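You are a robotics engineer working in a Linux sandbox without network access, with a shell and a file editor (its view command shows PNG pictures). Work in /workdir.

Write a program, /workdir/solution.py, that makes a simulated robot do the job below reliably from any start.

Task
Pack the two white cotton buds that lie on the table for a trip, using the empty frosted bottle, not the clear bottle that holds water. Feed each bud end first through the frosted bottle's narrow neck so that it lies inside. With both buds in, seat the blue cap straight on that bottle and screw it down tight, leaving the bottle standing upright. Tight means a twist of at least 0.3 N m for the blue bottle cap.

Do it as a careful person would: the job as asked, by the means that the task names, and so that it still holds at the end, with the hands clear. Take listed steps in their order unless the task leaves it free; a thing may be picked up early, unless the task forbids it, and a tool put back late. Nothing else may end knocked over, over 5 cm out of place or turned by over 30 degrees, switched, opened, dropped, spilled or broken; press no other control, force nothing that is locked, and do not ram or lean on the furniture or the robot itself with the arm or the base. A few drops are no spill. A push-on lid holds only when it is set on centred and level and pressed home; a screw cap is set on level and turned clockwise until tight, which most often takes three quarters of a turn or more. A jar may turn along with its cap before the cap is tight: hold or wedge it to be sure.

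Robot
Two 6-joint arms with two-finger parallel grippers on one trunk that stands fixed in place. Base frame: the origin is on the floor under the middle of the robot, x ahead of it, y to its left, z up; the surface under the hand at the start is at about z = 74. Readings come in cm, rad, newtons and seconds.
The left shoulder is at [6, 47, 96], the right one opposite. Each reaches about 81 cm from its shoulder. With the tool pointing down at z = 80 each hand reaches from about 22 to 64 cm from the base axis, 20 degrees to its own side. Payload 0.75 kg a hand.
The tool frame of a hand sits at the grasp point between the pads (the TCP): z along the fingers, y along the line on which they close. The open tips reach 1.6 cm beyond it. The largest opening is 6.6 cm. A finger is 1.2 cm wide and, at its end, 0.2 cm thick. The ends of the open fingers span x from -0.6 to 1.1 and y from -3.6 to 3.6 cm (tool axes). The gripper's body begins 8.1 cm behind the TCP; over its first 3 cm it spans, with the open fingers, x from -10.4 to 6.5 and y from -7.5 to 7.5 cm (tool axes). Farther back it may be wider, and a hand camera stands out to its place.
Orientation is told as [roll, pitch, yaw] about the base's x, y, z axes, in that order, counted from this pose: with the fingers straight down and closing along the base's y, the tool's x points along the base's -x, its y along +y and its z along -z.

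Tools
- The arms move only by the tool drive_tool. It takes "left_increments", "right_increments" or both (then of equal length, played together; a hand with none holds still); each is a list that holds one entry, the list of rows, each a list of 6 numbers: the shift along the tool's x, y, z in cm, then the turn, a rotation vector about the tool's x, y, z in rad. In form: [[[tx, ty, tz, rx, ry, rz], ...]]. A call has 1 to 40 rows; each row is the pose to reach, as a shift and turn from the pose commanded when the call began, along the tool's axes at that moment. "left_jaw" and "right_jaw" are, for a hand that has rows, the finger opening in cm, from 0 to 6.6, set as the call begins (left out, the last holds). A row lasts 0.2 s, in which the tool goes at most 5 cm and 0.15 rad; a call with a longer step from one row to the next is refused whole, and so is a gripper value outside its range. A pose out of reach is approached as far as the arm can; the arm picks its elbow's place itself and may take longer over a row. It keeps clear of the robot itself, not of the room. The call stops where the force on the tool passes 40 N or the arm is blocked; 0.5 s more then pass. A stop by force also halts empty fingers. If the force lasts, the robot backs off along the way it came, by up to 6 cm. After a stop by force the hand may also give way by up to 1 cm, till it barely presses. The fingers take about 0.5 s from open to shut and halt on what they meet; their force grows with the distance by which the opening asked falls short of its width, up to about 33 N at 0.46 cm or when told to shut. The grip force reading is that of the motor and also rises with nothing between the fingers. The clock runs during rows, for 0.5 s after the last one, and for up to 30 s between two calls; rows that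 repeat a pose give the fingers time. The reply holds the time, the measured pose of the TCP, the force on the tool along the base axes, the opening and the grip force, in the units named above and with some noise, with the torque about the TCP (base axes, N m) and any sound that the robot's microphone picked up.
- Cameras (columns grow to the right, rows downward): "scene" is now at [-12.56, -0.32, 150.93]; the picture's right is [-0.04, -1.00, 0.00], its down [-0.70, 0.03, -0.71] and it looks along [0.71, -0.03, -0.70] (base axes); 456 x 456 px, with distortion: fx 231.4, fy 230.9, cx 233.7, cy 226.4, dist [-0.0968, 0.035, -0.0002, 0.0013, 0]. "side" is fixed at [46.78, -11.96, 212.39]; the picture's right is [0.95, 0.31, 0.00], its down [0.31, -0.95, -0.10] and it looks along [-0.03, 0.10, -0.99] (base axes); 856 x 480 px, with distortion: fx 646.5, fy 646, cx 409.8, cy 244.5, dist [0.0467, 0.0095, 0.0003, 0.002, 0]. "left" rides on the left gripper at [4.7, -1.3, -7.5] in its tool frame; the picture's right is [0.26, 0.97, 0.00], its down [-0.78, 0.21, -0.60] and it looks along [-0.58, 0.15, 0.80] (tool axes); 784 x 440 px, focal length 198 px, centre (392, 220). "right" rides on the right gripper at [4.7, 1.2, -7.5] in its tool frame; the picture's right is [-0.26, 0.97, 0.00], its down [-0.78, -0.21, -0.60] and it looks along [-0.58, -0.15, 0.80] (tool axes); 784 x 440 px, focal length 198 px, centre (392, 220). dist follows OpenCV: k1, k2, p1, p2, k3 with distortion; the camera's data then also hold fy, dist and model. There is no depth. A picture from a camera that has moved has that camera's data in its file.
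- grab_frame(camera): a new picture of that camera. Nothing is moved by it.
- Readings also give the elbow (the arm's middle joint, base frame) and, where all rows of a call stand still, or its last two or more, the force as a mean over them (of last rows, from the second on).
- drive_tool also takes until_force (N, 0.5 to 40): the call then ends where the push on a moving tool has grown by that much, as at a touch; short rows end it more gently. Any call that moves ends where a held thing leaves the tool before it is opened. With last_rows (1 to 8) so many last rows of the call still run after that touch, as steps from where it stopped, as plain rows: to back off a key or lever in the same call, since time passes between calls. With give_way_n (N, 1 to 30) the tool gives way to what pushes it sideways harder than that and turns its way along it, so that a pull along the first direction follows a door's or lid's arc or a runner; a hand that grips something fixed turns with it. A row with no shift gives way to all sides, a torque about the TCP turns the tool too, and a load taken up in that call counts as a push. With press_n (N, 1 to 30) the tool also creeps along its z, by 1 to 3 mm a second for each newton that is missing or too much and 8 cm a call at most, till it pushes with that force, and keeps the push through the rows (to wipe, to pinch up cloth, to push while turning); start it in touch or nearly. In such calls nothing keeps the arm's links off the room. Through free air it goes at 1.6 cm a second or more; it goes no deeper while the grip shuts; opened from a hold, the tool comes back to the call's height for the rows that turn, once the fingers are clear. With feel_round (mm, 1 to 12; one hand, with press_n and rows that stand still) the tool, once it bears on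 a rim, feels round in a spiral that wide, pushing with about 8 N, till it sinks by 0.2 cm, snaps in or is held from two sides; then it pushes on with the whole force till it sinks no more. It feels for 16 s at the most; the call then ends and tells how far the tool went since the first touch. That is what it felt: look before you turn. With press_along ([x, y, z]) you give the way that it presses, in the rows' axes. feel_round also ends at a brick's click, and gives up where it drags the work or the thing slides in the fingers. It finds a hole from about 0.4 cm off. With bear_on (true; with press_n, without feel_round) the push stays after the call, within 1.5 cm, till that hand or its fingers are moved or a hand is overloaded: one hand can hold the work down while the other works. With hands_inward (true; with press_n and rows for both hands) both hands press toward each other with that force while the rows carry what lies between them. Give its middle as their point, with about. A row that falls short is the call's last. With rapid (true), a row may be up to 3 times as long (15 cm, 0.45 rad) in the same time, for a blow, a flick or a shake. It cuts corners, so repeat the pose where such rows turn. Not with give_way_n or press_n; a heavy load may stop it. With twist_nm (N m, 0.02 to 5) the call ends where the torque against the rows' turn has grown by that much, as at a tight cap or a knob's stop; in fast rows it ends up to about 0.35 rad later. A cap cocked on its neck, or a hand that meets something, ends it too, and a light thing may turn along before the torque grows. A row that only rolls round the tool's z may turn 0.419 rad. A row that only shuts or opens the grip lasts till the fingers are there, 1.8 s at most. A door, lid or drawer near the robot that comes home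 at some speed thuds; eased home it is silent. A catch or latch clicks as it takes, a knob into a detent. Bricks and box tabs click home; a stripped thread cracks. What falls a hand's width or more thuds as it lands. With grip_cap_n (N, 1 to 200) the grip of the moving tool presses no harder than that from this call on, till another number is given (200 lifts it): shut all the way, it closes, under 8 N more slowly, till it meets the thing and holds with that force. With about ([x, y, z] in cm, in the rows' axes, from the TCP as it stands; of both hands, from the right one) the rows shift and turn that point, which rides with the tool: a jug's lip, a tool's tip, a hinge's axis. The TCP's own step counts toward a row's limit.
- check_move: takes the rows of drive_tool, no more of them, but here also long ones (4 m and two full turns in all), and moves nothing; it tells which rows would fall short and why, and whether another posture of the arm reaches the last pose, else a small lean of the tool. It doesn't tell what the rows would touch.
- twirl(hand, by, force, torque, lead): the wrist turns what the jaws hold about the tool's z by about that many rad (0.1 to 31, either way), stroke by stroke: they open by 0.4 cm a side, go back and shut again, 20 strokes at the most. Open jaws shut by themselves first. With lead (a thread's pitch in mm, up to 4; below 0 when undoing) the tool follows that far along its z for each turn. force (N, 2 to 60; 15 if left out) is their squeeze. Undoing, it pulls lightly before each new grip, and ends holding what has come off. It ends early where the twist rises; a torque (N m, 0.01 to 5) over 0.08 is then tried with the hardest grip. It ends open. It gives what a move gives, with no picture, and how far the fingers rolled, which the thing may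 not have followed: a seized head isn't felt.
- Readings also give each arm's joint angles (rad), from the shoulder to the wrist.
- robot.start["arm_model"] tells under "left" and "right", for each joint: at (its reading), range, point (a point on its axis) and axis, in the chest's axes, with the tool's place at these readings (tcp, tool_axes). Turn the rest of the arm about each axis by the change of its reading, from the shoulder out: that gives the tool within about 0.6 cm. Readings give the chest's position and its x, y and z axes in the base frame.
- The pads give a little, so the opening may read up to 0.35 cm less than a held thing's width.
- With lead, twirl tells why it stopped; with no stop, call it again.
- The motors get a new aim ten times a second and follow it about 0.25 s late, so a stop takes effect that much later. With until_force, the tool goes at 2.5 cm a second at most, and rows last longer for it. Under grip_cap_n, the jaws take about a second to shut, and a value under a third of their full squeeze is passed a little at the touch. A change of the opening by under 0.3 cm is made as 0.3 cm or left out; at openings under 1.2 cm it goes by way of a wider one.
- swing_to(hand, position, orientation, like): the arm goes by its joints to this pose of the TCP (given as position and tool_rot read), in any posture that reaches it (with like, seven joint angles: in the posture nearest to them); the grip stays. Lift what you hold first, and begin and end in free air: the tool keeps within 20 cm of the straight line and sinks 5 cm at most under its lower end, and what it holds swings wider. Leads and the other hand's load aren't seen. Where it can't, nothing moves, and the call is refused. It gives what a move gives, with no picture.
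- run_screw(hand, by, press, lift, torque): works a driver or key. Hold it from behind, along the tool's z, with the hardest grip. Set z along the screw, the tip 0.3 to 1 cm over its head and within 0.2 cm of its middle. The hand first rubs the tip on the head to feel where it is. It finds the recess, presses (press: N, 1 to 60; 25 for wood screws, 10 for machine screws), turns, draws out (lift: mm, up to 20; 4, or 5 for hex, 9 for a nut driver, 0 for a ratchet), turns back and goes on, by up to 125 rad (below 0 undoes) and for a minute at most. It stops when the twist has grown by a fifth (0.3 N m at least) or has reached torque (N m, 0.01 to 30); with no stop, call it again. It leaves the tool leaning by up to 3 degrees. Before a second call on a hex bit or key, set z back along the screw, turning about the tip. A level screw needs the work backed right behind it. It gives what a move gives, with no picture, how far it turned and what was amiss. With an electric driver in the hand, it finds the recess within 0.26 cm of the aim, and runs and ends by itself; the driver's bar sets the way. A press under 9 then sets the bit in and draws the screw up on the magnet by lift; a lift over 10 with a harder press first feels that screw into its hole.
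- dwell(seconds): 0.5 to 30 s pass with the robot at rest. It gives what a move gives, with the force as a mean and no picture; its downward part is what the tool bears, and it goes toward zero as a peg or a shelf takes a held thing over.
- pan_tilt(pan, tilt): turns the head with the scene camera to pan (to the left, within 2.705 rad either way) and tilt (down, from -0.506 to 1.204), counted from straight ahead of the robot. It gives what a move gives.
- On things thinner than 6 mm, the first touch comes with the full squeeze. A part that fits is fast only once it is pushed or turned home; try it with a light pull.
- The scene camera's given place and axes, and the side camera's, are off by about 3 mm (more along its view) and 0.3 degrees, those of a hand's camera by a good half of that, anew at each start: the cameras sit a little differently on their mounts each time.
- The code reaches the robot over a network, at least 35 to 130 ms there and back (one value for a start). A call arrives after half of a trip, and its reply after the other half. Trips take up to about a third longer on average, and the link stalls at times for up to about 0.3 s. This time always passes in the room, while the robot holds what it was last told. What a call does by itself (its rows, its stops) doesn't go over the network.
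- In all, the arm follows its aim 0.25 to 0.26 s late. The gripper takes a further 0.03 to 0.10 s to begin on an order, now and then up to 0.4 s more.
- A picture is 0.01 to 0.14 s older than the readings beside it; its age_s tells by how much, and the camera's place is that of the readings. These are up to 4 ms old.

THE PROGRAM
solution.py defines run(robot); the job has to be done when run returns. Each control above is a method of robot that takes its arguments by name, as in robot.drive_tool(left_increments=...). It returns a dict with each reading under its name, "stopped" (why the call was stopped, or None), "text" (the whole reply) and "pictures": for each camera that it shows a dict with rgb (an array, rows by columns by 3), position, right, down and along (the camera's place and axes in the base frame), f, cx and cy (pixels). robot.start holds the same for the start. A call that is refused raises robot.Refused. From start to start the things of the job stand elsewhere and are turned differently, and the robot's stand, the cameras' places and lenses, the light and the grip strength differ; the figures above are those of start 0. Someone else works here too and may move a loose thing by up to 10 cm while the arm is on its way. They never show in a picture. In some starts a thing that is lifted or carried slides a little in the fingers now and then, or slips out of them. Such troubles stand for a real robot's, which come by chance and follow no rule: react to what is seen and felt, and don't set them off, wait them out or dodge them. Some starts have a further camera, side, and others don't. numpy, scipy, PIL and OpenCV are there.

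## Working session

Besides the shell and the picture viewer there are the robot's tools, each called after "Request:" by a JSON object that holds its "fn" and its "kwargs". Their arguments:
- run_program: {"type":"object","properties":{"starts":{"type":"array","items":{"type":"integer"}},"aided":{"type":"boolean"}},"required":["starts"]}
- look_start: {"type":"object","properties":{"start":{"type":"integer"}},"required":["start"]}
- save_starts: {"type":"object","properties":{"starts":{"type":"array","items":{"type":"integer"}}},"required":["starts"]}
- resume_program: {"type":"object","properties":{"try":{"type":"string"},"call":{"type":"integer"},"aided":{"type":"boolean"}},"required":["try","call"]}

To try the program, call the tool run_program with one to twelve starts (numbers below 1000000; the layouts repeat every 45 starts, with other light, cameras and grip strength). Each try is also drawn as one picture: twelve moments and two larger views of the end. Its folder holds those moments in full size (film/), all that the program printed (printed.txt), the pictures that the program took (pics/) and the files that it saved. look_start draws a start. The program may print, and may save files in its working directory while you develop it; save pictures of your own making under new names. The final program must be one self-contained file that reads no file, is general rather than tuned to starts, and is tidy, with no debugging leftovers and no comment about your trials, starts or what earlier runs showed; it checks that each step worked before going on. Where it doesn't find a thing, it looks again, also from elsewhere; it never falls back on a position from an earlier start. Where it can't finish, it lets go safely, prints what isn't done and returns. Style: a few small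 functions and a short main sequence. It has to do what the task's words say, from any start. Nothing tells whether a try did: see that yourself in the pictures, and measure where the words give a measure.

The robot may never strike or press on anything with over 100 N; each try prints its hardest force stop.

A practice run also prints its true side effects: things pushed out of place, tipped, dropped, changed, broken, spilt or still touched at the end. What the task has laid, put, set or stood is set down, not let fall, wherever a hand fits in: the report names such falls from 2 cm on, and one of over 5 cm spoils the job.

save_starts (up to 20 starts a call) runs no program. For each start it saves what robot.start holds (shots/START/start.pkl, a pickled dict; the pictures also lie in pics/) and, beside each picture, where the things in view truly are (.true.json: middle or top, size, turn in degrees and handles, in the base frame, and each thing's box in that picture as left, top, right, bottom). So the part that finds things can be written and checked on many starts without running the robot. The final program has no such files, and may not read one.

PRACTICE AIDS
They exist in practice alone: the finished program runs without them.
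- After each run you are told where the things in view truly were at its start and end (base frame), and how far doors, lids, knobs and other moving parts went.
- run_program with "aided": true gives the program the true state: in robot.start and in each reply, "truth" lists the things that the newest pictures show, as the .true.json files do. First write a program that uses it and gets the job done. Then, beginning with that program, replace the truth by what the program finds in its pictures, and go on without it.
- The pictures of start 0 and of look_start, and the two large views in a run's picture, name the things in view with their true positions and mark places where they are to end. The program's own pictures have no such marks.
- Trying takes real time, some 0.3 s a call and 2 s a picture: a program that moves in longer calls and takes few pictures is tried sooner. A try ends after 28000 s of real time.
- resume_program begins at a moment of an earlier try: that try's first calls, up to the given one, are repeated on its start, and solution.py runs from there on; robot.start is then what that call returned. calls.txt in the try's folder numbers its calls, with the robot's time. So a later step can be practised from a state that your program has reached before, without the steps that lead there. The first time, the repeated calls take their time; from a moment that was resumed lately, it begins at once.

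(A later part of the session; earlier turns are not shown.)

```bash
cd /workdir; ls runs | tail -30; grep RESULT runs/013_*/log.txt | cut -c1-220
```

```text
011_start21
011_start24
011_start25
011_start36
011_start4
011_start40
011_start42
011_start8
012_start106
012_start45
012_start46
012_start47
012_start49
012_start65
012_start66
012_start70
012_start72
012_start85
012_start87
012_start88
013_start49
013_start54
013_start56
013_start64
013_start65
013_start66
013_start75
013_start77
013_start88
013_start89
runs/013_start49/log.txt: 131.3 #77 RESULT (6, 0, 0) ok 0.42 0.38 F6.8
runs/013_start49/log.txt: 207.0 #114 RESULT (6, 0.3, 0) ok 0.38 0.38 F6.2
runs/013_start49/log.txt: 280.2 #148 RESULT (3, 0, 0) ok 0.45 0.42 F3.7
runs/013_start49/log.txt: 349.9 #183 RESULT (6, 0.42, 0) ld thing left the tool
runs/013_start49/log.txt: 425.1 #219 RESULT (200, 0, 0) ok 0.38 0.35 F31.1
runs/013_start49/log.txt: 503.7 #257 RESULT (6, 0, 0.6) ok 0.45 0.45 F7.1
runs/013_start49/log.txt: 575.0 #290 RESULT (12, 0, 0) ok 0.42 0.42 F10.9
runs/013_start49/log.txt: 651.4 #326 RESULT (6, 0.3, 0.5) ok 0.38 0.38 F8.2
runs/013_start49/log.txt: 727.0 #362 RESULT (6, 0, 0) ok 0.45 0.42 F3.1
runs/013_start54/log.txt: 138.9 #78 RESULT (6, 0, 0) ok 0.48 0.48 F3.7
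runs/013_start54/log.txt: 216.9 #113 RESULT (6, 0.3, 0) ok 0.41 0.41 F7.9
runs/013_start54/log.txt: 265.5 #141 RESULT (3, 0, 0) ld thing left the tool
runs/013_start54/log.txt: 343.1 #175 RESULT (6, 0.42, 0) ok 0.41 0.41 F7.3
runs/013_start54/log.txt: 418.1 #208 RESULT (200, 0, 0) ok 0.37 0.33 F28.2
runs/013_start54/log.txt: 493.8 #240 RESULT (6, 0, 0.6) ok 0.44 0.44 F4.8
runs/013_start54/log.txt: 582.6 #279 RESULT (12, 0, 0) e from after the stop)
runs/013_start54/log.txt: 660.0 #314 RESULT (6, 0.3, 0.5) ok 0.41 0.41 F6.8
runs/013_start54/log.txt: 738.0 #348 RESULT (6, 0, 0) ok 0.44 0.44 F6.4
runs/013_start56/log.txt: 132.6 #78 RESULT (6, 0, 0) ok 0.42 0.42 F8.7
runs/013_start56/log.txt: 218.0 #121 RESULT (6, 0.3, 0) ok 0.38 0.38 F13.3
runs/013_start56/log.txt: 255.0 #143 RESULT (3, 0, 0) id not shut on the bud
runs/013_start56/log.txt: 329.5 #178 RESULT (6, 0.42, 0) ok 0.40 0.40 F9.4
runs/013_start56/log.txt: 405.6 #211 RESULT (200, 0, 0) ok 0.38 0.38 F32.8
runs/013_start56/log.txt: 486.4 #247 RESULT (6, 0, 0.6) ok 0.42 0.42 F11.6
runs/013_start56/log.txt: 566.0 #282 RESULT (12, 0, 0) ok 0.42 0.42 F12.2
runs/013_start56/log.txt: 642.9 #316 RESULT (6, 0.3, 0.5) ok 0.38 0.38 F12.7
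runs/013_start56/log.txt: 722.6 #351 RESULT (6, 0, 0) ok 0.42 0.42 F12.1
runs/013_start64/log.txt: 134.9 #76 RESULT (6, 0, 0) ok 0.42 0.41 F7.3
runs/013_start64/log.txt: 160.0 #90 RESULT (6, 0.3, 0) e from after the stop)
runs/013_start64/log.txt: 233.8 #123 RESULT (3, 0, 0) ok 0.48 0.42 F2.1
runs/013_start64/log.txt: 260.4 #139 RESULT (6, 0.42, 0) e from after the stop)
runs/013_start64/log.txt: 336.2 #174 RESULT (200, 0, 0) ok 0.37 0.37 F30.9
runs/013_start64/log.txt: 419.4 #214 RESULT (6, 0, 0.6) ok 0.42 0.42 F7.9
runs/013_start64/log.txt: 498.9 #251 RESULT (12, 0, 0) ok 0.41 0.37 F12.0
runs/013_start64/log.txt: 569.2 #282 RESULT (6, 0.3, 0.5) ok 0.42 0.41 F4.5
runs/013_start64/log.txt: 640.7 #314 RESULT (6, 0, 0) ok 0.42 0.42 F8.1
runs/013_start65/log.txt: 100.2 #67 RESULT (6, 0, 0) id not shut on the bud
runs/013_start65/log.txt: 171.8 #101 RESULT (6, 0.3, 0) ld thing left the tool
runs/013_start65/log.txt: 246.7 #135 RESULT (3, 0, 0) ok 0.44 0.44 F5.2
runs/013_start65/log.txt: 326.8 #173 RESULT (6, 0.42, 0) ok 0.37 0.37 F12.0
runs/013_start65/log.txt: 400.4 #207 RESULT (200, 0, 0) ok 0.37 0.37 F32.8
runs/013_start65/log.txt: 445.0 #216 RESULT (6, 0, 0.6) ll short: out of reach
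runs/013_start65/log.txt: 518.7 #250 RESULT (12, 0, 0) ok 0.41 0.37 F13.1
runs/013_start65/log.txt: 548.0 #263 RESULT (6, 0.3, 0.5) e from after the stop)
runs/013_start65/log.txt: 619.4 #295 RESULT (6, 0, 0) ok 0.44 0.44 F5.1
runs/013_start66/log.txt: 133.1 #75 RESULT (6, 0, 0) ok 0.47 0.47 F4.5
runs/013_start66/log.txt: 210.9 #111 RESULT (6, 0.3, 0) ok 0.40 0.40 F8.1
runs/013_start66/log.txt: 249.6 #133 RESULT (3, 0, 0) id not shut on the bud
runs/013_start66/log.txt: 290.0 #156 RESULT (6, 0.42, 0) ld thing left the tool
runs/013_start66/log.txt: 342.3 #184 RESULT (200, 0, 0) ld thing left the tool
runs/013_start66/log.txt: 385.0 #204 RESULT (6, 0, 0.6) ll short: out of reach
runs/013_start66/log.txt: 395.1 #214 RESULT (12, 0, 0) row can; nothing moved
runs/013_start66/log.txt: 405.1 #224 RESULT (6, 0.3, 0.5) row can; nothing moved
runs/013_start66/log.txt: 415.2 #234 RESULT (6, 0, 0) row can; nothing moved
runs/013_start75/log.txt: 129.3 #74 RESULT (6, 0, 0) ok 0.41 0.41 F4.9
runs/013_start75/log.txt: 203.2 #107 RESULT (6, 0.3, 0) ld thing left the tool
runs/013_start75/log.txt: 236.8 #126 RESULT (3, 0, 0) id not shut on the bud
runs/013_start75/log.txt: 274.7 #145 RESULT (6, 0.42, 0) id not shut on the bud
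runs/013_start75/log.txt: 344.5 #177 RESULT (200, 0, 0) ok 0.38 0.35 F22.9
runs/013_start75/log.txt: 420.9 #214 RESULT (6, 0, 0.6) d not get to its place
runs/013_start75/log.txt: 491.3 #247 RESULT (12, 0, 0) ok 0.41 0.38 F11.2
runs/013_start75/log.txt: 548.0 #265 RESULT (6, 0.3, 0.5) e from after the stop)
runs/013_start75/log.txt: 618.1 #297 RESULT (6, 0, 0) ok 0.41 0.41 F6.5
runs/013_start77/log.txt: 142.9 #75 RESULT (6, 0, 0) ok 0.43 0.43 F8.1
runs/013_start77/log.txt: 218.8 #107 RESULT (6, 0.3, 0) ok 0.42 0.42 F3.9
runs/013_start77/log.txt: 297.3 #140 RESULT (3, 0, 0) ok 0.46 0.46 F3.7
runs/013_start77/log.txt: 325.2 #154 RESULT (6, 0.42, 0) e from after the stop)
runs/013_start77/log.txt: 406.3 #189 RESULT (200, 0, 0) ok 0.39 0.39 F24.3
runs/013_start77/log.txt: 484.4 #221 RESULT (6, 0, 0.6) ok 0.46 0.46 F5.1
runs/013_start77/log.txt: 564.4 #255 RESULT (12, 0, 0) ok 0.40 0.40 F12.9
runs/013_start77/log.txt: 646.1 #290 RESULT (6, 0.3, 0.5) ok 0.40 0.40 F5.0
runs/013_start77/log.txt: 729.3 #325 RESULT (6, 0, 0) ok 0.43 0.43 F7.0
runs/013_start88/log.txt:  95.4 #61 RESULT (6, 0, 0) id not shut on the bud
runs/013_start88/log.txt: 141.7 #85 RESULT (6, 0.3, 0) ld thing left the tool
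runs/013_start88/log.txt: 227.8 #122 RESULT (3, 0, 0) ok 0.47 0.47 F4.2
runs/013_start88/log.txt: 271.4 #144 RESULT (6, 0.42, 0) id not shut on the bud
runs/013_start88/log.txt: 354.3 #179 RESULT (200, 0, 0) ok 0.36 0.34 F31.0
runs/013_start88/log.txt: 443.3 #218 RESULT (6, 0, 0.6) ok 0.44 0.42 F6.5
runs/013_start88/log.txt: 526.1 #253 RESULT (12, 0, 0) ok 0.42 0.39 F11.5
runs/013_start88/log.txt: 556.6 #264 RESULT (6, 0.3, 0.5) ll short: out of reach
runs/013_start88/log.txt: 638.1 #299 RESULT (6, 0, 0) ok 0.47 0.39 F7.6
runs/013_start89/log.txt: 136.2 #79 RESULT (6, 0, 0) ok 0.44 0.42 F6.5
runs/013_start89/log.txt: 215.4 #116 RESULT (6, 0.3, 0) ok 0.42 0.42 F5.5
runs/013_start89/log.txt: 297.4 #155 RESULT (3, 0, 0) ok 0.46 0.42 F2.7
runs/013_start89/log.txt: 320.6 #168 RESULT (6, 0.42, 0) e from after the stop)
runs/013_start89/log.txt: 393.6 #201 RESULT (200, 0, 0) ok 0.40 0.40 F19.8
runs/013_start89/log.txt: 472.9 #233 RESULT (6, 0, 0.6) ok 0.46 0.42 F5.3
runs/013_start89/log.txt: 548.6 #268 RESULT (12, 0, 0) ok 0.42 0.38 F11.3
runs/013_start89/log.txt: 576.6 #282 RESULT (6, 0.3, 0.5) e from after the stop)
runs/013_start89/log.txt: 649.2 #314 RESULT (6, 0, 0) ok 0.44 0.42 F6.1
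```

```bash
cd /workdir/dev; ls; wc -l parts/*; cat parts/p1.py parts/p2.py
```

```text
align.py
an1.py
an10.py
an11.py
an2.py
an3.py
an4.py
an5.py
an6.py
an7.py
an8.py
an9.py
base0.py
build.py
bundle.py
ed.py
exp1.py
exp2.py
exp3.py
geo.py
kin.py
lc
lg
lib.py
moves.py
parts
parts_008
parts_011
sheet.py
t_cal.py
t_capshape.py
t_dry.py
t_fin.py
t_fk.py
t_force.py
t_hc.py
t_hc2.py
t_in.py
t_lay.py
t_loss.py
t_near.py
t_on.py
t_plan.py
t_ring.py
t_ring2.py
t_scene.py
t_tab.py
   42 parts/dbg.py
  168 parts/p1.py
  276 parts/p2.py
   81 parts/p3.py
  257 parts/p4.py
  550 parts/p5.py
   40 parts/p6.py
 1414 total
"""Pack two cotton buds into the frosted bottle and screw its blue cap down tight.

The arms' readings are off by several degrees, so each arm first calibrates itself by
matching its camera's pictures of the table to the head camera's. All poses below are
4x4 matrices in that common frame. Lengths are in cm, angles in rad.
"""
import copy
import itertools

import cv2
import numpy as np
from scipy import ndimage
from scipy.optimize import least_squares
from scipy.spatial.transform import Rotation

TABLE = 74.0
AREA = (20, 76, -44, 48)                # the part of the table that is searched: x, x, y, y
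STAND = (17.5, 83.3)                    # the front and the top of the robot's own stand: x, z
UP = np.array([0.0, 0.0, 1.0])
DOWN = np.diag([-1.0, 1.0, -1.0])       # the tool's axes with the fingers straight down
TRAVEL = 29.0                           # the TCP's height over the table on long moves
TIP = 1.6                               # how far the fingertips reach beyond the TCP
PINCH = np.array([0.2, 0.0, 1.37])      # where the fingertips hold a bud's shaft, in the tool's frame
OPEN = 6.6
LEVEL = np.pi / 2                       # the pitch of a level hand
TIGHT = 0.44                            # the twist to be read, in N m: 0.3 and a margin for the wrist's friction

# Round things, as (height, radius) along their outline.
BOTTLE = [(0, 2.7), (0.5, 3.0), (10.8, 3.0), (12.2, 2.65), (14.4, 1.58), (14.55, 1.78),
          (14.85, 1.78), (14.9, 1.52), (16.3, 1.52)]
RING = [(14.55, 1.78), (14.85, 1.78)]
CAP = [(0, 1.8), (1.6, 1.8)]
RIM, CAP_HEIGHT = BOTTLE[-1][0], CAP[-1][0]
BODY_GRIP = 9.7                         # the height at which the bottle is held
CAP_GRIP = 0.35 + TIP                   # the height of the TCP over the lower edge of a cap that it holds
BUD_LENGTH, BUD_AXIS = 7.4, 0.23


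class Trouble(Exception):
    """A step could not be done."""


# ---------------------------------------------------------------- poses and pictures

def turn(vector):
    return Rotation.from_rotvec(vector).as_matrix()


def turn_of(matrix):
    return Rotation.from_matrix(matrix[:3, :3]).as_rotvec()


def pose(position=(0, 0, 0), axes=np.eye(3)):
    result = np.eye(4)
    result[:3, :3], result[:3, 3] = axes, position
    return result


def aim(position, yaw, pitch=0.0, spin=0.0):
    """A tool pose: fingers down, then raised by pitch toward yaw, then spun about themselves."""
    return pose(position, turn(yaw * UP) @ turn([0, -pitch, 0]) @ DOWN @ turn(spin * UP))


def shifted(frame, by):
    return pose(by) @ frame


def carry(frame, points):
    return np.asarray(points, float) @ frame[:3, :3].T + frame[:3, 3]


def gap(start, end):
    """The distance and the angle between two poses."""
    return length(end[:3, 3] - start[:3, 3]), length(turn_of(end @ np.linalg.inv(start)))


def length(vector):
    return np.linalg.norm(vector, axis=-1)


def heading(angle):
    return np.stack([np.cos(angle), np.sin(angle), 0 * angle], -1)


def lack(value, wanted):
    return np.maximum(0, wanted - value)


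def bearing(vector):
    return np.arctan2(vector[..., 1], vector[..., 0])


def blur(image, sigma):
    return cv2.GaussianBlur(image, (0, 0), sigma)


def table_grid(step, area=AREA, height=0.0):
    x, y = np.meshgrid(np.arange(area[0], area[1], step), np.arange(area[2], area[3], step), indexing="ij")
    return np.stack([x, y, np.full_like(x, TABLE + height)], -1)


class View:
    """A picture with its camera's pose and the colour measures that the finders use."""

    def __init__(self, picture):
        axes = np.array([picture["right"], picture["down"], picture["along"]], float).T
        self.pose = pose(picture["position"], Rotation.from_matrix(axes).as_matrix())
        self.focal = np.array([picture["f"], picture.get("fy", picture["f"])], float)
        self.centre = np.array([picture["cx"], picture["cy"]], float)
        self.lens = np.array(picture.get("dist", np.zeros(5)), float)
        self.rgb = np.asarray(picture["rgb"])[..., :3]
        red, green, blue = np.moveaxis(self.rgb.astype(np.float32), -1, 0)
        soft_red, soft_green, soft_blue = (blur(c, 0.8) for c in (red, green, blue))
        wood = (soft_red > 1.45 * soft_green) & (soft_red > 1.6 * soft_blue) & (soft_red > 45)
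        level = np.median(red[wood]) if wood.any() else 140.0
        self.wood = wood.astype(np.float32)
        self.grain = np.log(green + 0.3 * red + 10)
        self.white = (0.35 * green + 0.65 * blue - 0.28 * red) / level
        self.pale = (green + blue + 6) / (2 * red + 20)
        self.blue = (0.5 * (green + blue) - red) / (0.5 * (green + blue) + 30)
        self.tint = (0.5 * (green + blue) - red) / level
        self.open = np.ones_like(red)

    @property
    def eye(self):
        return self.pose[:3, 3]

    def moved(self, change):
        """The same picture with the camera shifted and turned about itself."""
        other = copy.copy(self)
        other.pose = pose(self.eye + change[:3], turn(change[3:]) @ self.pose[:3, :3])
        return other

    def project(self, points):
        local = (np.asarray(points, float) - self.eye) @ self.pose[:3, :3]
        x, y = np.moveaxis(local[..., :2] / np.maximum(local[..., 2:], 1e-2), -1, 0)
        if self.lens.any():
            k1, k2, p1, p2, k3 = self.lens
            r2 = np.minimum(x * x + y * y, 4)
            k = 1 + r2 * (k1 + r2 * (k2 + r2 * k3))
            x, y = (x * k + 2 * p1 * x * y + p2 * (r2 + 2 * x * x),
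                    y * k + 2 * p2 * x * y + p1 * (r2 + 2 * y * y))
        return np.clip(np.stack([x, y], -1) * self.focal + self.centre - 0.5, -3e3, 3e3)

    def sample(self, image, points):
        return lookup(image, self.project(points))

    def pixel_size(self, point):
        return length(point - self.eye) / self.focal[0]

    def hide(self, points):
        """Mark what the hull of these points covers as not to be looked at."""
        cv2.fillConvexPoly(self.open, cv2.convexHull(np.round(self.project(points)).astype(np.int32)), 0)

    def hide_balls(self, middles, radii):
        corners = np.array([p for p in itertools.product((-1, 0, 1), repeat=3) if any(p)])
        for middle, radius in zip(middles, radii):
            if (middle - self.eye) @ self.pose[:3, 2] > radius + 1:
                self.hide(middle + radius * corners / length(corners)[:, None])


def lookup(image, pixels):
    """The image's values at any array of pixel places; zero outside it."""
    flat = pixels.reshape(-1, 2).astype(np.float32)
    rows = np.resize(flat, (-(-len(flat) // 1024), 1024, 2))
    return cv2.remap(image, rows, None, cv2.INTER_LINEAR).ravel()[:len(flat)].reshape(pixels.shape[:-1])


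# ---------------------------------------------------------------- the arms

UPPER_ARM, FOREARM, HAND = np.array([5.955, 0, 30.0]), 30.0, 19.98
WRIST_TO_TOOL = np.array([[0.0, 0, 1], [0, 1, 0], [-1, 0, 0]])
JOINT_LOW = np.array([-2.9, -1.7, 0.8, -2.9, -1.75, -2.93])
JOINT_HIGH = np.array([2.9, 1.18, 2.95, 2.9, 2.1, 2.93])
# A finger as slices: (z, least x, most x, thickness).
FINGER = [(1.7, -0.45, 0.9, 0.35), (-4.3, -1.7, 2.3, 1.4), (-5.7, -1.9, 3.0, 1.8), (-7.0, -1.9, 2.6, 2.2)]
# The hand as balls in the tool frame: (x, y, z, radius).
HAND_BALLS = np.array([(0.4, -2.8, -4.5, 2.7), (0.4, 2.8, -4.5, 2.7), (4.8, 0, -8.3, 2.6), (0, -5.2, -10, 2.9),
                       (0, 5.2, -10, 2.9), (0, 0, -10, 3.2), (-4.5, 0, -12, 3), (-7.8, 0, -11.5, 3.4),
                       (0, 0, -15, 3.8), (0, 0, -20, 3.8)])


def finger_points(opening, side):
    return np.array([[x, side * (opening / 2 + y), z] for z, low, high, thick in FINGER
                     for x in (low, high) for y in (-0.05, thick)])


class Link:
    """The robot with its latest readings and its two arms."""

    def __init__(self, robot):
        self.robot, self.readings = robot, robot.start
        self.arms = Arm(self, "left"), Arm(self, "right")

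    def call(self, name, **arguments):
        try:
            self.readings = getattr(self.robot, name)(**arguments)
        except self.robot.Refused as refusal:
            raise Trouble(f"{name} was refused: {refusal}") from None
        if self.readings["stopped"]:
            for arm in self.arms:
                arm.resync()
        return self.readings

    def picture(self, camera):
        return View(self.robot.grab_frame(camera=camera)["pictures"][camera])


class Arm:
    """One arm: its kinematics, its calibration, and moves that allow for sag and friction."""

    def __init__(self, link, name):
        self.link, self.name = link, name
        self.side = 1 if name == "right" else -1
        start = link.robot.start
        self.shoulder = np.add(start["arm_model"][name]["point"][1], start["chest position"])
        self.error = np.zeros(15)       # joint offsets, base shift, camera shift, camera turn
        self.aimed = self.joints        # the joint angles of the commanded pose
        self.adrift = True              # whether these are only estimated

    def reading(self, key):
        return self.link.readings[f"{self.name}_{key}"]

    @property
    def opening(self):
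        return self.reading("gripper_width")

    @property
    def joints(self):
        return np.delete(self.reading("joint angles"), 2)

    def chain(self, q):
        """The elbow, the wrist and the tool's pose of the ideal arm."""
        upper = turn(self.side * q[0] * UP) @ turn([0, q[1], 0])
        fore = upper @ turn([0, q[2] - np.pi / 2, 0])
        hand = fore @ turn([self.side * q[3], 0, 0]) @ turn([0, q[4], 0]) @ turn([self.side * q[5], 0, 0])
        elbow = self.shoulder + upper @ UPPER_ARM
        wrist = elbow + FOREARM * fore[:, 0]
        return elbow, wrist, pose(wrist + HAND * hand[:, 0], hand @ WRIST_TO_TOOL)

    def correction(self, q, error):
        """What turns a pose as it is read into the true one."""
        return pose(error[6:9]) @ self.chain(q + error[:6])[2] @ np.linalg.inv(self.chain(q)[2])

    def camera_pose(self, read, q, error):
        return self.correction(q, error) @ read @ pose(error[9:12], turn(error[12:]))

    @property
    def pose(self):
        axes = Rotation.from_euler("xyz", self.reading("tool_rot")).as_matrix() @ DOWN
        return self.correction(self.joints, self.error) @ pose(self.reading("position"), axes)

    @property
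    def height(self):
        return self.pose[2, 3] - TABLE

    def solve(self, goal):
        """The joint readings that put the tool truly at the goal; a straight wrist is kept from rolling."""
        wrist = goal[:3, 3] - HAND * goal[:3, 2] - self.shoulder - self.error[6:9]
        reach, upper = length(wrist), length(UPPER_ARM)
        lift = np.arctan2(wrist[2], length(wrist[:2]))
        at_shoulder, at_wrist = (np.arccos(np.clip((reach ** 2 + a * a - b * b) / (2 * reach * a), -1, 1))
                                 for a, b in ((upper, FOREARM), (FOREARM, upper)))
        lean, dip = np.arctan2(UPPER_ARM[2], UPPER_ARM[0]) - lift - at_shoulder, at_wrist - lift
        hand = (turn(bearing(wrist) * UP) @ turn([0, dip, 0])).T @ goal[:3, :3] @ WRIST_TO_TOOL.T
        _, across, up = hand[:, 0]
        roll = np.arctan2(-across * up, max(up * up, 0.04 - across * across))
        rest = turn([-roll, 0, 0]) @ hand
        q = [self.side * bearing(wrist), lean, dip - lean + np.pi / 2, self.side * roll,
             np.arctan2(-rest[2, 0], rest[0, 0]), self.side * np.arctan2(-rest[1, 2], rest[1, 1])]
        return q - self.error[:6]

    def reaches(self, goal):
        """Whether the arm gets to the pose, with the hand clear of the robot's stand."""
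        q, off_stand = self.solve(goal), length((carry(goal, HAND_BALLS[:, :3])[:, ::2] - STAND).clip(0))
        return bool(np.all(q > JOINT_LOW) and np.all(q < JOINT_HIGH) and np.all(off_stand > HAND_BALLS[:, 3] + 0.8))

    def toward(self, point):
        return bearing(point - self.shoulder - self.error[6:9])

    def distance(self, point):
        return length((point - self.shoulder - self.error[6:9])[..., :2])

    def facing(self, point, pitch=0.0, spin=0.0):
        """A tool pose at the point that lies in the arm's own plane."""
        return aim(point, self.toward(point), pitch, spin)

    def balls(self, tool):
        """The arm and its hand as balls, with the tool at this pose."""
        elbow, wrist, _ = self.chain(self.solve(tool) + self.error[:6])
        limbs = np.r_[np.linspace(self.shoulder, elbow, 9), np.linspace(elbow, wrist, 11)] + self.error[6:9]
        return np.r_[carry(tool, HAND_BALLS[:, :3]), limbs], np.r_[HAND_BALLS[:, 3], [3.2] * len(limbs)]

    def slack(self, q):
        """How far each joint sags from its command, and how far friction holds it back."""
        elbow, wrist, tool = self.chain(q)
        e, w, t = (np.array([elbow, wrist, tool[:3, 3]]) - self.shoulder) @ heading(self.side * q[0]) / 100
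        sag = [0, -7 * e - 35 * w - 11 * t, -22 * (w - e) - 1.5 * (t - e), 0, -10 * (t - w), 0]
        return np.array(sag) / 1000, np.array([2.5, 8 + 21 * t, 6.5, 2.5, 4, 3.5]) / 1000

    def drive(self, rows, jaw=None, **options):
        """Command a list of joint angles, one to a row."""
        back = np.linalg.inv(self.chain(self.aimed)[2])
        steps = [back @ self.chain(q)[2] for q in rows]
        options[f"{self.name}_increments"] = [[[*step[:3, 3].tolist(), *turn_of(step).tolist()] for step in steps]]
        if jaw is not None:
            options[f"{self.name}_jaw"] = float(jaw)
        reply = self.link.call("drive_tool", **options)
        if reply["stopped"] or "out of reach" in reply["text"]:
            self.resync()
            raise Trouble(f"the {self.name} arm fell short: {(reply['stopped'] or 'out of reach').split(';')[0]}")
        self.aimed = rows[-1]

    def resync(self):
        """Estimate the commanded pose after the robot has changed it by itself."""
        self.aimed, self.adrift = self.joints + self.slack(self.joints)[0], True

    def grip(self, jaw, rows=5, **options):
        self.drive([self.aimed] * rows, jaw, **options)
        return self.opening

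    def relax(self):
        """Stop pressing on whatever the hand touches, without moving it."""
        self.drive([self.joints + self.slack(self.joints)[0]] * 2)

    def nudge(self, ahead=0.0, roll=0.0, rows=5, jaw=None, **options):
        """Move along and about the fingers' own axis, from whatever pose is commanded."""
        steps = [[0, 0, ahead * part, 0, 0, roll * part] for part in np.linspace(0, 1, rows + 1)[1:].tolist()]
        if jaw is not None:
            options[f"{self.name}_jaw"] = jaw
        reply = self.link.call("drive_tool", **{f"{self.name}_increments": [steps]}, **options)
        self.resync()
        return reply

    def swing(self, goal):
        """Go by the joints through free air; this also sets the commanded pose exactly."""
        q = self.solve(goal)
        sag, friction = self.slack(q)
        q = q + sag + friction * np.clip((q - self.joints) / 0.02, -1, 1)
        command = self.chain(q)[2]
        angles = Rotation.from_matrix(command[:3, :3] @ DOWN).as_euler("xyz")
        reply = self.link.call("swing_to", hand=self.name, position=command[:3, 3].tolist(),
                               orientation=angles.tolist(), like=np.insert(q, 2, 0).tolist())
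        if reply["stopped"]:
            raise Trouble(f"the {self.name} arm was stopped: {reply['stopped'].split(';')[0]}")
        self.aimed, self.adrift = q, False

    def path(self, start, goal, count):
        """Poses on a straight line; seen from the arm's plane, their axes change as by evenly turning joints."""
        joints = np.linspace(self.solve(start), self.solve(goal), count + 1) + self.error[:6]
        tools = [shifted(self.chain(q)[2], self.error[6:9]) for q in joints]
        return [pose(place, turn((self.toward(place) - self.toward(tool[:3, 3])) * UP) @ tool[:3, :3])
                for tool, place in zip(tools, np.linspace(start[:3, 3], goal[:3, 3], count + 1))]

    def follow(self, poses, jaw=None):
        """Go through the poses, one to a row, with the commands leading by the sag and the friction."""
        path, rows = [self.solve(p) for p in [self.pose] + poses], []
        sag, friction = self.slack(self.joints)
        drag = np.clip((self.aimed - self.joints - sag) / friction, -1, 1)
        for before, q in zip(path, path[1:]):
            sag, friction = self.slack(q)
            drag = np.clip(drag + (q - before) / 0.002, -1, 1)
            rows.append(q + sag + friction * drag)
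        rows = [(self.aimed + rows[0]) / 2] + rows + rows[-1:] * 2
        for i in range(0, len(rows), 40):
            self.drive(rows[i:i + 40], jaw)

    def line(self, goal, step=4.0, jaw=None):
        """Go in a straight line, at most step cm a row."""
        if self.adrift and self.height > RIM + 7:
            self.swing(self.pose)
        rough = self.path(self.pose, goal, 8)
        far, angle = 8 * np.max([gap(a, b) for a, b in zip(rough, rough[1:])], 0)
        count = int(max(2, np.ceil(far / step), np.ceil(angle / 0.1)))
        self.follow(self.path(self.pose, goal, count)[1:], jaw)
        note("line", self.name, goal[:3, 3], "err", self.pose[:3, 3] - goal[:3, 3], gap(self.pose, goal)[1], "q", self.joints)  # DBG

    def settle(self, goal, within, tries=6):
        """Close in on a pose nearby, winding each joint through its friction first."""
        for _ in range(tries):
            far, angle = gap(self.pose, goal)
            if far < within and angle < 0.012:
                break
            need = self.solve(goal) - self.solve(self.pose)
            sag, friction = self.slack(self.joints)
            way = np.sign(need) * (abs(need) > within * np.array([0.006, 0.006, 0.01, 0.02, 0.02, 0.04]))
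            pull = (self.aimed - self.joints - sag) * way
            change = np.clip(need * abs(way) + way * np.maximum(0, 0.8 * friction - pull), -0.06, 0.06)
            self.drive([self.aimed + 0.5 * change] + [self.aimed + change] * 3)
            note("  settle", self.pose[:3, 3] - goal[:3, 3], gap(self.pose, goal)[1], "need", need * 1000, "pull", pull * 1000, "fr", friction[1] * 1000)  # DBG
        return gap(self.pose, goal)[0]

    def go(self, goal, step, within):
        self.line(goal, step)
        if self.settle(goal, within) > 0.6:
            raise Trouble(f"the {self.name} hand did not get to its place")

    def above(self, goal, height=TRAVEL):
        """The pose over the goal at a height above the table, drawn in as far as the reach demands.

        A hand that is nearly level is turned into the arm's plane, as its wrist is nearly straight there."""
        toward = self.toward(goal[:3, 3])
        swivel = toward - bearing(goal[:3, 2]) if goal[2, 2] > -0.6 else 0
        top = pose([*goal[:2, 3], max(goal[2, 3], TABLE + height)], turn(swivel * UP) @ goal[:3, :3])
        return next(filter(self.reaches, (shifted(top, -back * heading(toward)) for back in range(16))), top)

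    def rise(self):
        if self.height < TRAVEL - 4:
            self.line(self.above(self.pose), 2.5)

    def travel(self, goal, jaw=None):
        """Go up, across at a safe height, and down to the goal."""
        self.rise()
        self.line(self.above(goal))
        self.line(goal, 2.0, jaw)

    def look(self):
        """A picture from the hand's camera, with its true pose and the fingers masked."""
        self.link.call("dwell", seconds=0.5)
        view = self.link.picture(self.name)
        view.read, view.joints, view.tool = view.pose, self.joints, self.pose
        view.pose = self.camera_pose(view.read, view.joints, self.error)
        for side in (1, -1):
            points = carry(view.tool, finger_points(self.opening, side))
            for i in range(0, len(points) - 4, 4):
                view.hide(points[i:i + 8])
        keep(view, self.name)  # DBG
        return view

    def polar(self, azimuth, radius, height, pitch=0.0, spin=0.0, skew=0.0):
        """A pose given from the arm's own shoulder; the same numbers suit both arms."""
        place = self.shoulder + radius * heading(self.side * azimuth)
        return aim([*place[:2], TABLE + height], self.side * (azimuth + skew), pitch, self.side * spin)

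    def park(self):
        """Go to the arm's own side, out of the other's way and of the head's view."""
        rest = self.polar(0.0, 28, 38)
        if gap(self.pose, rest)[0] > 4:
            self.rise()
            if self.pose[2, 2] > -0.7:
                self.line(rest)
            self.swing(rest)
```

```bash
cd /workdir/dev; cat parts/p5.py | sed -n 1,330p
```

```text
# ---------------------------------------------------------------- looking about

# Hand poses for pictures of the table: azimuth, radius, height, pitch, spin, skew.
CALIBRATION_SPOTS = [(0.5, 40, 26), (0.9, 50, 26, 0, 1.2), (0.9, 52, 26, 0, -1.5), (0.8, 62, 28, 0.7, 2.8),
                     (0.9, 60, 30, 0.8, 1.5, 0.4), (0.35, 33, 26, 0, -1.0)]
SEARCH_SPOTS = [(0.2, 36, 28), (0.8, 36, 28), (0.9, 51, 27), (0.6, 64, 29, 0.7, 2.8)]


class Cell:
    """The two arms and the head, with what is known of the job so far."""

    def __init__(self, robot):
        self.link = Link(robot)
        self.left, self.right = self.arms = self.link.arms
        self.head = None        # the true pose of the head's camera
        self.bottle = None      # where the bottle was last seen
        self.home = None        # where it stood before it was carried
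        self.tried = []         # the places at which a bud has been reached for
        self.holding = {}       # for a hand that holds something: the pose at which to set it down

    def other(self, arm):
        return self.left if arm is self.right else self.right

    def park(self):
        for arm in self.arms:
            arm.park()

    def overview(self):
        view = self.link.picture("scene")
        view.pose = self.head
        for arm in self.arms:
            view.hide_balls(*arm.balls(arm.pose))
        keep(view, "scene")  # DBG
        return view

    def views(self):
        """Pictures of the table: from the head first, then from several places with each hand."""
        self.park()
        yield self.overview()
        for arm in self.arms:
            for spot in SEARCH_SPOTS:
                arm.swing(arm.polar(*spot))
                yield arm.look()
            arm.park()

    def search(self, finder, name):
        for view in self.views():
            found = finder(view)
            if found is not None:
                self.park()
                return found
        self.tried.clear()
        raise Trouble(f"{name} was not found")

    def without_bottle(self, view):
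        view.hide(self.bottle + outline([(z, r + 0.5) for z, r in BOTTLE], view.eye - self.bottle)[0])
        return view


def calibrate(cell):
    """Find the errors of both arms' readings from pictures of the table."""
    cell.park()
    cell.link.call("pan_tilt", pan=0.0, tilt=0.85)
    overview, views = cell.link.picture("scene"), []
    keep(overview, "scene")  # DBG
    for arm in cell.arms:
        for spot in CALIBRATION_SPOTS:
            arm.swing(arm.polar(*spot))
            views.append(arm.look())
        arm.park()
    views, spread, agreement = align(overview, views)
    note("agreement", agreement)  # DBG
    cell.head = views[0].pose
    for arm, own in zip(cell.arms, np.arange(1, len(views)).reshape(2, -1)):
        own = own[agreement[own] > 0.55]
        if len(own) < 4 or fit_errors(arm, [views[i] for i in own], spread[own]) > 0.3:
            raise Trouble(f"the {arm.name} arm could not be calibrated")
        note("error", arm.name, np.degrees(arm.error[:6]), arm.error[6:])  # DBG


def locate_bottle(cell):
    cell.bottle = cell.search(find_bottle, "the frosted bottle")


def see_bottle(cell, view, within=np.inf):
    place = find_bottle(view, cell.bottle)
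    if place is None or length(place - cell.bottle) > within:
        raise Trouble("the bottle is not seen where it stood")
    cell.bottle = place
    return place


def watch_bottle(cell, arm):
    """Bring a hand's camera near the bottle and measure where it stands; gives the picture."""
    for _ in range(3):
        back = -heading(arm.toward(cell.bottle))
        spots = [arm.facing(cell.bottle + (RIM + 9) * UP + far * back, pitch)
                 for far in (9, 13, 17, 21, 25) for pitch in (0.25, 0.5, 0.75)]
        arm.line(next(filter(arm.reaches, spots), spots[-1]))
        view, expected = arm.look(), cell.bottle
        if length(see_bottle(cell, view) - expected) < 3:
            return view
    raise Trouble("the bottle does not stay in its place")


def check_bottle(cell):
    """Make sure from the head that the bottle has not been moved."""
    view, places = cell.overview(), table_grid(0.6, around(cell.bottle, 2.7)).reshape(-1, 3)
    scores = outline_scores(view, view.pale, BOTTLE, places, 0.25)
    note("check", scores[length(places - cell.bottle) < 1.0].max(), scores.max())  # DBG
    if scores[length(places - cell.bottle) < 1.0].max() < max(0.3, 0.85 * scores.max()):
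        raise Trouble("the bottle has been moved")


def free_places(cell, views, start, things):
    """Places on the table, each with the free room round it and the least room on the way there from start."""
    step, area = 0.5, (18, 80, -40, 32)
    grid, views = table_grid(step, area), [cell.without_bottle(view) for view in views]
    seen, wood = (np.array([v.sample(getattr(v, name), grid) > 0.5 for v in views]) for name in ("open", "wood"))
    free = seen.any(0) & ~(seen & ~wood).any(0) | (length(grid - start) < 4.5)
    for thing in things:
        free &= length((grid - thing)[..., :2]) > 2.5
    picture("free", free * 255)  # DBG
    places = grid[grid[..., 0] > 25]
    ways = (np.linspace(start, places, 30)[..., :2] - area[::2]) / step
    room = ndimage.map_coordinates(ndimage.distance_transform_edt(free) * step, np.moveaxis(ways, -1, 0), order=1)
    return places, room[-1], room.min(0)


# ---------------------------------------------------------------- grasping and carrying

def reachable(grasps):
    """Of (cost, arm, pose) grasps, the cheapest few that are in reach."""
    usable = (g for g in sorted(grasps, key=lambda g: g[0]) if g[1].reaches(g[2]) and g[1].reaches(g[1].above(g[2])))
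    return list(itertools.islice(usable, 40))


def clearance(arm, tool, bottle):
    """How near the arm comes to the bottle on its way down to a pose."""
    nearest = []
    for step in arm.path(arm.above(tool), tool, 4):
        middles, radii = arm.balls(step)
        on_axis = bottle + np.clip(middles[:, 2:] - TABLE, 0, RIM - 3) * UP
        nearest.append((length(middles - on_axis) - radii - 3).min())
    return min(nearest)


def best_grasp(cell, grasps):
    """The arm and the pose of the best grasp that keeps clear of the bottle, or None."""
    rated = []
    for cost, arm, tool in grasps:
        room, q = clearance(arm, tool, cell.bottle), arm.solve(tool)
        far_side = carry(tool, HAND_BALLS[:, :3])[:, 0].max()
        if room > 1.0:
            cost += lack(room, 4) + 8 * lack(q[2], 1.0) + 0.1 * abs(q[5]) + 0.5 * lack(62, far_side)
            rated.append((cost, arm, tool))
    return min(rated, key=lambda grasp: grasp[0])[1:] if rated else None


def hover(cell, thing, grasps, finder):
    """Bring a hand over a thing, following it with the hand's camera; gives the arm, its grasp and the thing."""
    for _ in range(3):
        best = best_grasp(cell, grasps(cell, thing))
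        if best is None:
            raise Trouble("no hand gets at the thing to pick")
        arm, tool = best
        cell.other(arm).park()
        arm.travel(tool @ pose([0, 0, -6.5]), OPEN)
        planned, thing = thing, finder(arm.look(), thing[:3, 3])
        if thing is None:
            raise Trouble("the thing to pick is not where it was seen")
        if thing[:3, 0] @ planned[:3, 0] < 0:
            thing = thing @ pose(axes=turn(np.pi * UP))
        tool = thing @ np.linalg.inv(planned) @ tool
        far, angle = gap(planned, thing)
        note("hover", arm.name, far, angle, tool[:3, 3], tool[:3, 2], arm.solve(tool))  # DBG
        if far < 2.0 and angle < 0.3 and arm.reaches(tool):
            return arm, tool, thing
    raise Trouble("the hand could not be brought over the thing to pick")


def release(cell, arm, jaw=OPEN):
    """Open a hand and take it clear, drawing it back first if it is at the bottle."""
    arm.grip(jaw)
    cell.holding.pop(arm, None)
    back = 0 if cell.bottle is None else lack(length((arm.pose[:3, 3] - cell.bottle)[:2]), 6.5)
    if back > 0.5 and arm.height < RIM + 5:
        arm.line(arm.pose @ pose([0, 0, -back]), 1.0)
    arm.park()


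def side_grip(arm, place, back=0.0):
    """The pose that holds a bottle at this place from the side, keeping the hand off the robot's stand."""
    yaw = max(arm.side * arm.toward(place), np.arccos(np.clip((place[0] - 23.5) / 14, 0, 1)))
    dip = 0.25 if arm.name == "right" else 0.12
    return aim(place + BODY_GRIP * UP, arm.side * yaw, LEVEL - dip) @ pose([0, 0, -back])


def grip_bottle(cell, arm):
    """Move in on the bottle's body from the side and shut the fingers on it."""
    arm.travel(side_grip(arm, cell.bottle, 6.5), OPEN)
    for back in (5.0, 0.0):
        arm.go(side_grip(arm, cell.bottle, back), 0.7, 0.2)
        check_bottle(cell)
    opening = arm.grip(0, 9, grip_cap_n=18)
    note("bottle grip", opening, arm.reading("finger_force"))  # DBG
    if opening < 5.2:
        raise Trouble("the fingers did not shut on the bottle")


def move_bottle(cell, things, rate):
    """Carry the bottle, just over the table, to the free place to which rate gives the least cost."""
    arm = cell.right if 38 < cell.right.distance(cell.bottle) < 75 else cell.left
    views = [cell.overview(), watch_bottle(cell, arm)]
    places, room, way = free_places(cell, views, cell.bottle, things)
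    beyond = lack(18, abs(arm.distance(places) - 56.5))
    best = (rate(places) + 10 * lack(room, 4.5) + 0.5 * lack(way, 4) + 100 * beyond).argmin()
    note("place", arm.name, places[best], rate(places)[best], room[best], way[best])  # DBG
    lift = (1.6 if way[best] > 3.7 else 3.8) * UP
    grip_bottle(cell, arm)
    if cell.home is None:
        cell.home = cell.bottle
    start = cell.holding[arm] = arm.pose
    end = shifted(side_grip(arm, places[best]), (arm.height - BODY_GRIP) * UP)
    arm.line(shifted(start, lift), 0.5)
    arm.line(shifted(end, lift), 1.2)
    cell.holding[arm], cell.bottle = end, places[best]
    arm.line(shifted(end, -0.15 * UP), 0.4)
    release(cell, arm)
    see_bottle(cell, cell.overview())


def out_of_reach(cell, places, margin=0.0):
    """How far a bottle there is from where the right hand gets over it and both hands get to it level."""
    return (lack(6 - margin, abs(cell.right.distance(places) - 48)) + lack(places[..., 0], 33 + margin)
            + lack(12 - margin, abs(cell.left.distance(places) - 62.5)))


def make_room(cell, thing, grasps):
    """Move the bottle if the hands cannot work on it, or if it is in the way of grasping the thing."""
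    def rate(places):
        return (100 * out_of_reach(cell, places, 1.0) + 0.05 * length(places - cell.bottle)
                + 3 * lack(length(places - things[0]), 12) + sum(0.3 * lack(length(places - t), 16) for t in things))

    if not grasps:
        raise Trouble("the thing to pick is out of reach")
    if out_of_reach(cell, cell.bottle) or best_grasp(cell, grasps) is None:
        view = cell.without_bottle(cell.overview())
        things = [t[:3, 3] for t in [thing, find_cap(view)] + find_buds(view) if t is not None]
        move_bottle(cell, things, rate)


def return_bottle(cell):
    """Put the bottle back if it has been carried far."""
    locate_bottle(cell)
    if cell.home is not None and length(cell.bottle - cell.home) > 15:
        move_bottle(cell, [], lambda places: length(places - cell.home))


# ---------------------------------------------------------------- the buds

PINCH_FORCE = 6


def bud_grasps(cell, bud):
    """Pinches near either end of the bud; for a far bud the hand leans along it, or a little across it."""
    grasps = []
    for way, lean, tilt, skew in itertools.product((bud[:3, 0], -bud[:3, 0]), (0, 0.2, 0.35, 0.5, 0.6),
                                                   (0, -0.15, 0.15, -0.3, 0.3, -0.42, 0.42), (0, -0.22, 0.22)):
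        tool = aim(bud[:3, 3] - 1.8 * way, bearing(way) + skew, lean, np.pi)
        tool = pose(tool[:3, 3], turn(tilt * way) @ tool[:3, :3]) @ pose(-PINCH)
        cost = 6 * lean + 60 * tilt ** 2 + 8 * abs(tilt) + 6 * abs(skew)
        grasps += [(cost + 0.02 * arm.distance(bud[:3, 3]), arm, tool) for arm in cell.arms if tool[2, 2] < -0.76]
    return reachable(grasps)


def next_bud(cell, view, near=None, radius=13):
    """The clearest bud in the picture that has not been reached for twice in vain, or None."""
    buds = find_buds(cell.without_bottle(view), near, radius)
    return next((bud for bud in buds if sum(length(bud[:3, 3] - place) < 2 for place in cell.tried) < 2), None)


def touch_table(arm, tool):
    """Lower the fingertips until the table holds them back, and rest them on it."""
    for _ in range(4):
        goal = shifted(tool, (min(arm.pose[2, 3] - tool[2, 3], 0.25) - 0.35) * UP)
        arm.line(goal, 0.3)
        note("on table", arm.pose[:3, 3] - tool[:3, 3], arm.reading("wrist_force"))  # DBG
        if arm.pose[2, 3] - goal[2, 3] > 0.18:
            break
    arm.relax()


def pick_bud(cell, bud):
    """Pinch a bud off the table; gives the arm, and the bud's free end and direction in its tool frame."""
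    def nearest(view, near):
        return min(find_buds(cell.without_bottle(view), near), key=lambda b: length(b[:3, 3] - near), default=None)

    arm, tool, _ = hover(cell, bud, bud_grasps, nearest)
    arm.line(tool @ pose([0, 0, -1.5]), 1.0, 2.2)
    arm.settle(tool @ pose([0, 0, -1.5]), 0.12)
    arm.look()  # DBG
    for jaw in (0.9, 0):
        touch_table(arm, tool)
        opening = arm.grip(jaw, 8, grip_cap_n=PINCH_FORCE)
    note("pinched", arm.pose[:3, 3] - tool[:3, 3], arm.opening, arm.reading("finger_force"))  # DBG
    if not 0.15 < opening < 0.7:
        raise Trouble("the fingers did not shut on the bud")
    cell.holding[arm] = tool
    along = np.cross(tool[2, :3], [0, 1, 0])
    along /= length(along)
    arm.line(arm.above(tool, 5), 0.7)
    view = arm.look()
    tip, _ = find_held_bud(view, view.white, view.tool, along, 2, 0.1)
    return arm, PINCH + along * ((tip - PINCH) @ along), along


def over_neck(cell, arm, tip, along, height):
    """The pose that holds the bud upright with its free end so high over the middle of the neck."""
    pitch = LEVEL - max(np.arctan2(along[2], along[0]), -0.1)
    return arm.facing(cell.bottle + (RIM + height) * UP, pitch) @ pose(-tip)


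def aim_bud(cell, arm, tip, along):
    """Bring the bud's end over the neck, guided by the other hand's camera; gives the bud's direction."""
    watcher = cell.other(arm)
    arm.travel(shifted(over_neck(cell, arm, tip, along, 3.0), -6 * heading(arm.toward(cell.bottle))))
    before = watch_bottle(cell, watcher)
    for _ in range(4):
        arm.go(over_neck(cell, arm, tip, along, 2.5), 1.0, 0.15)
```

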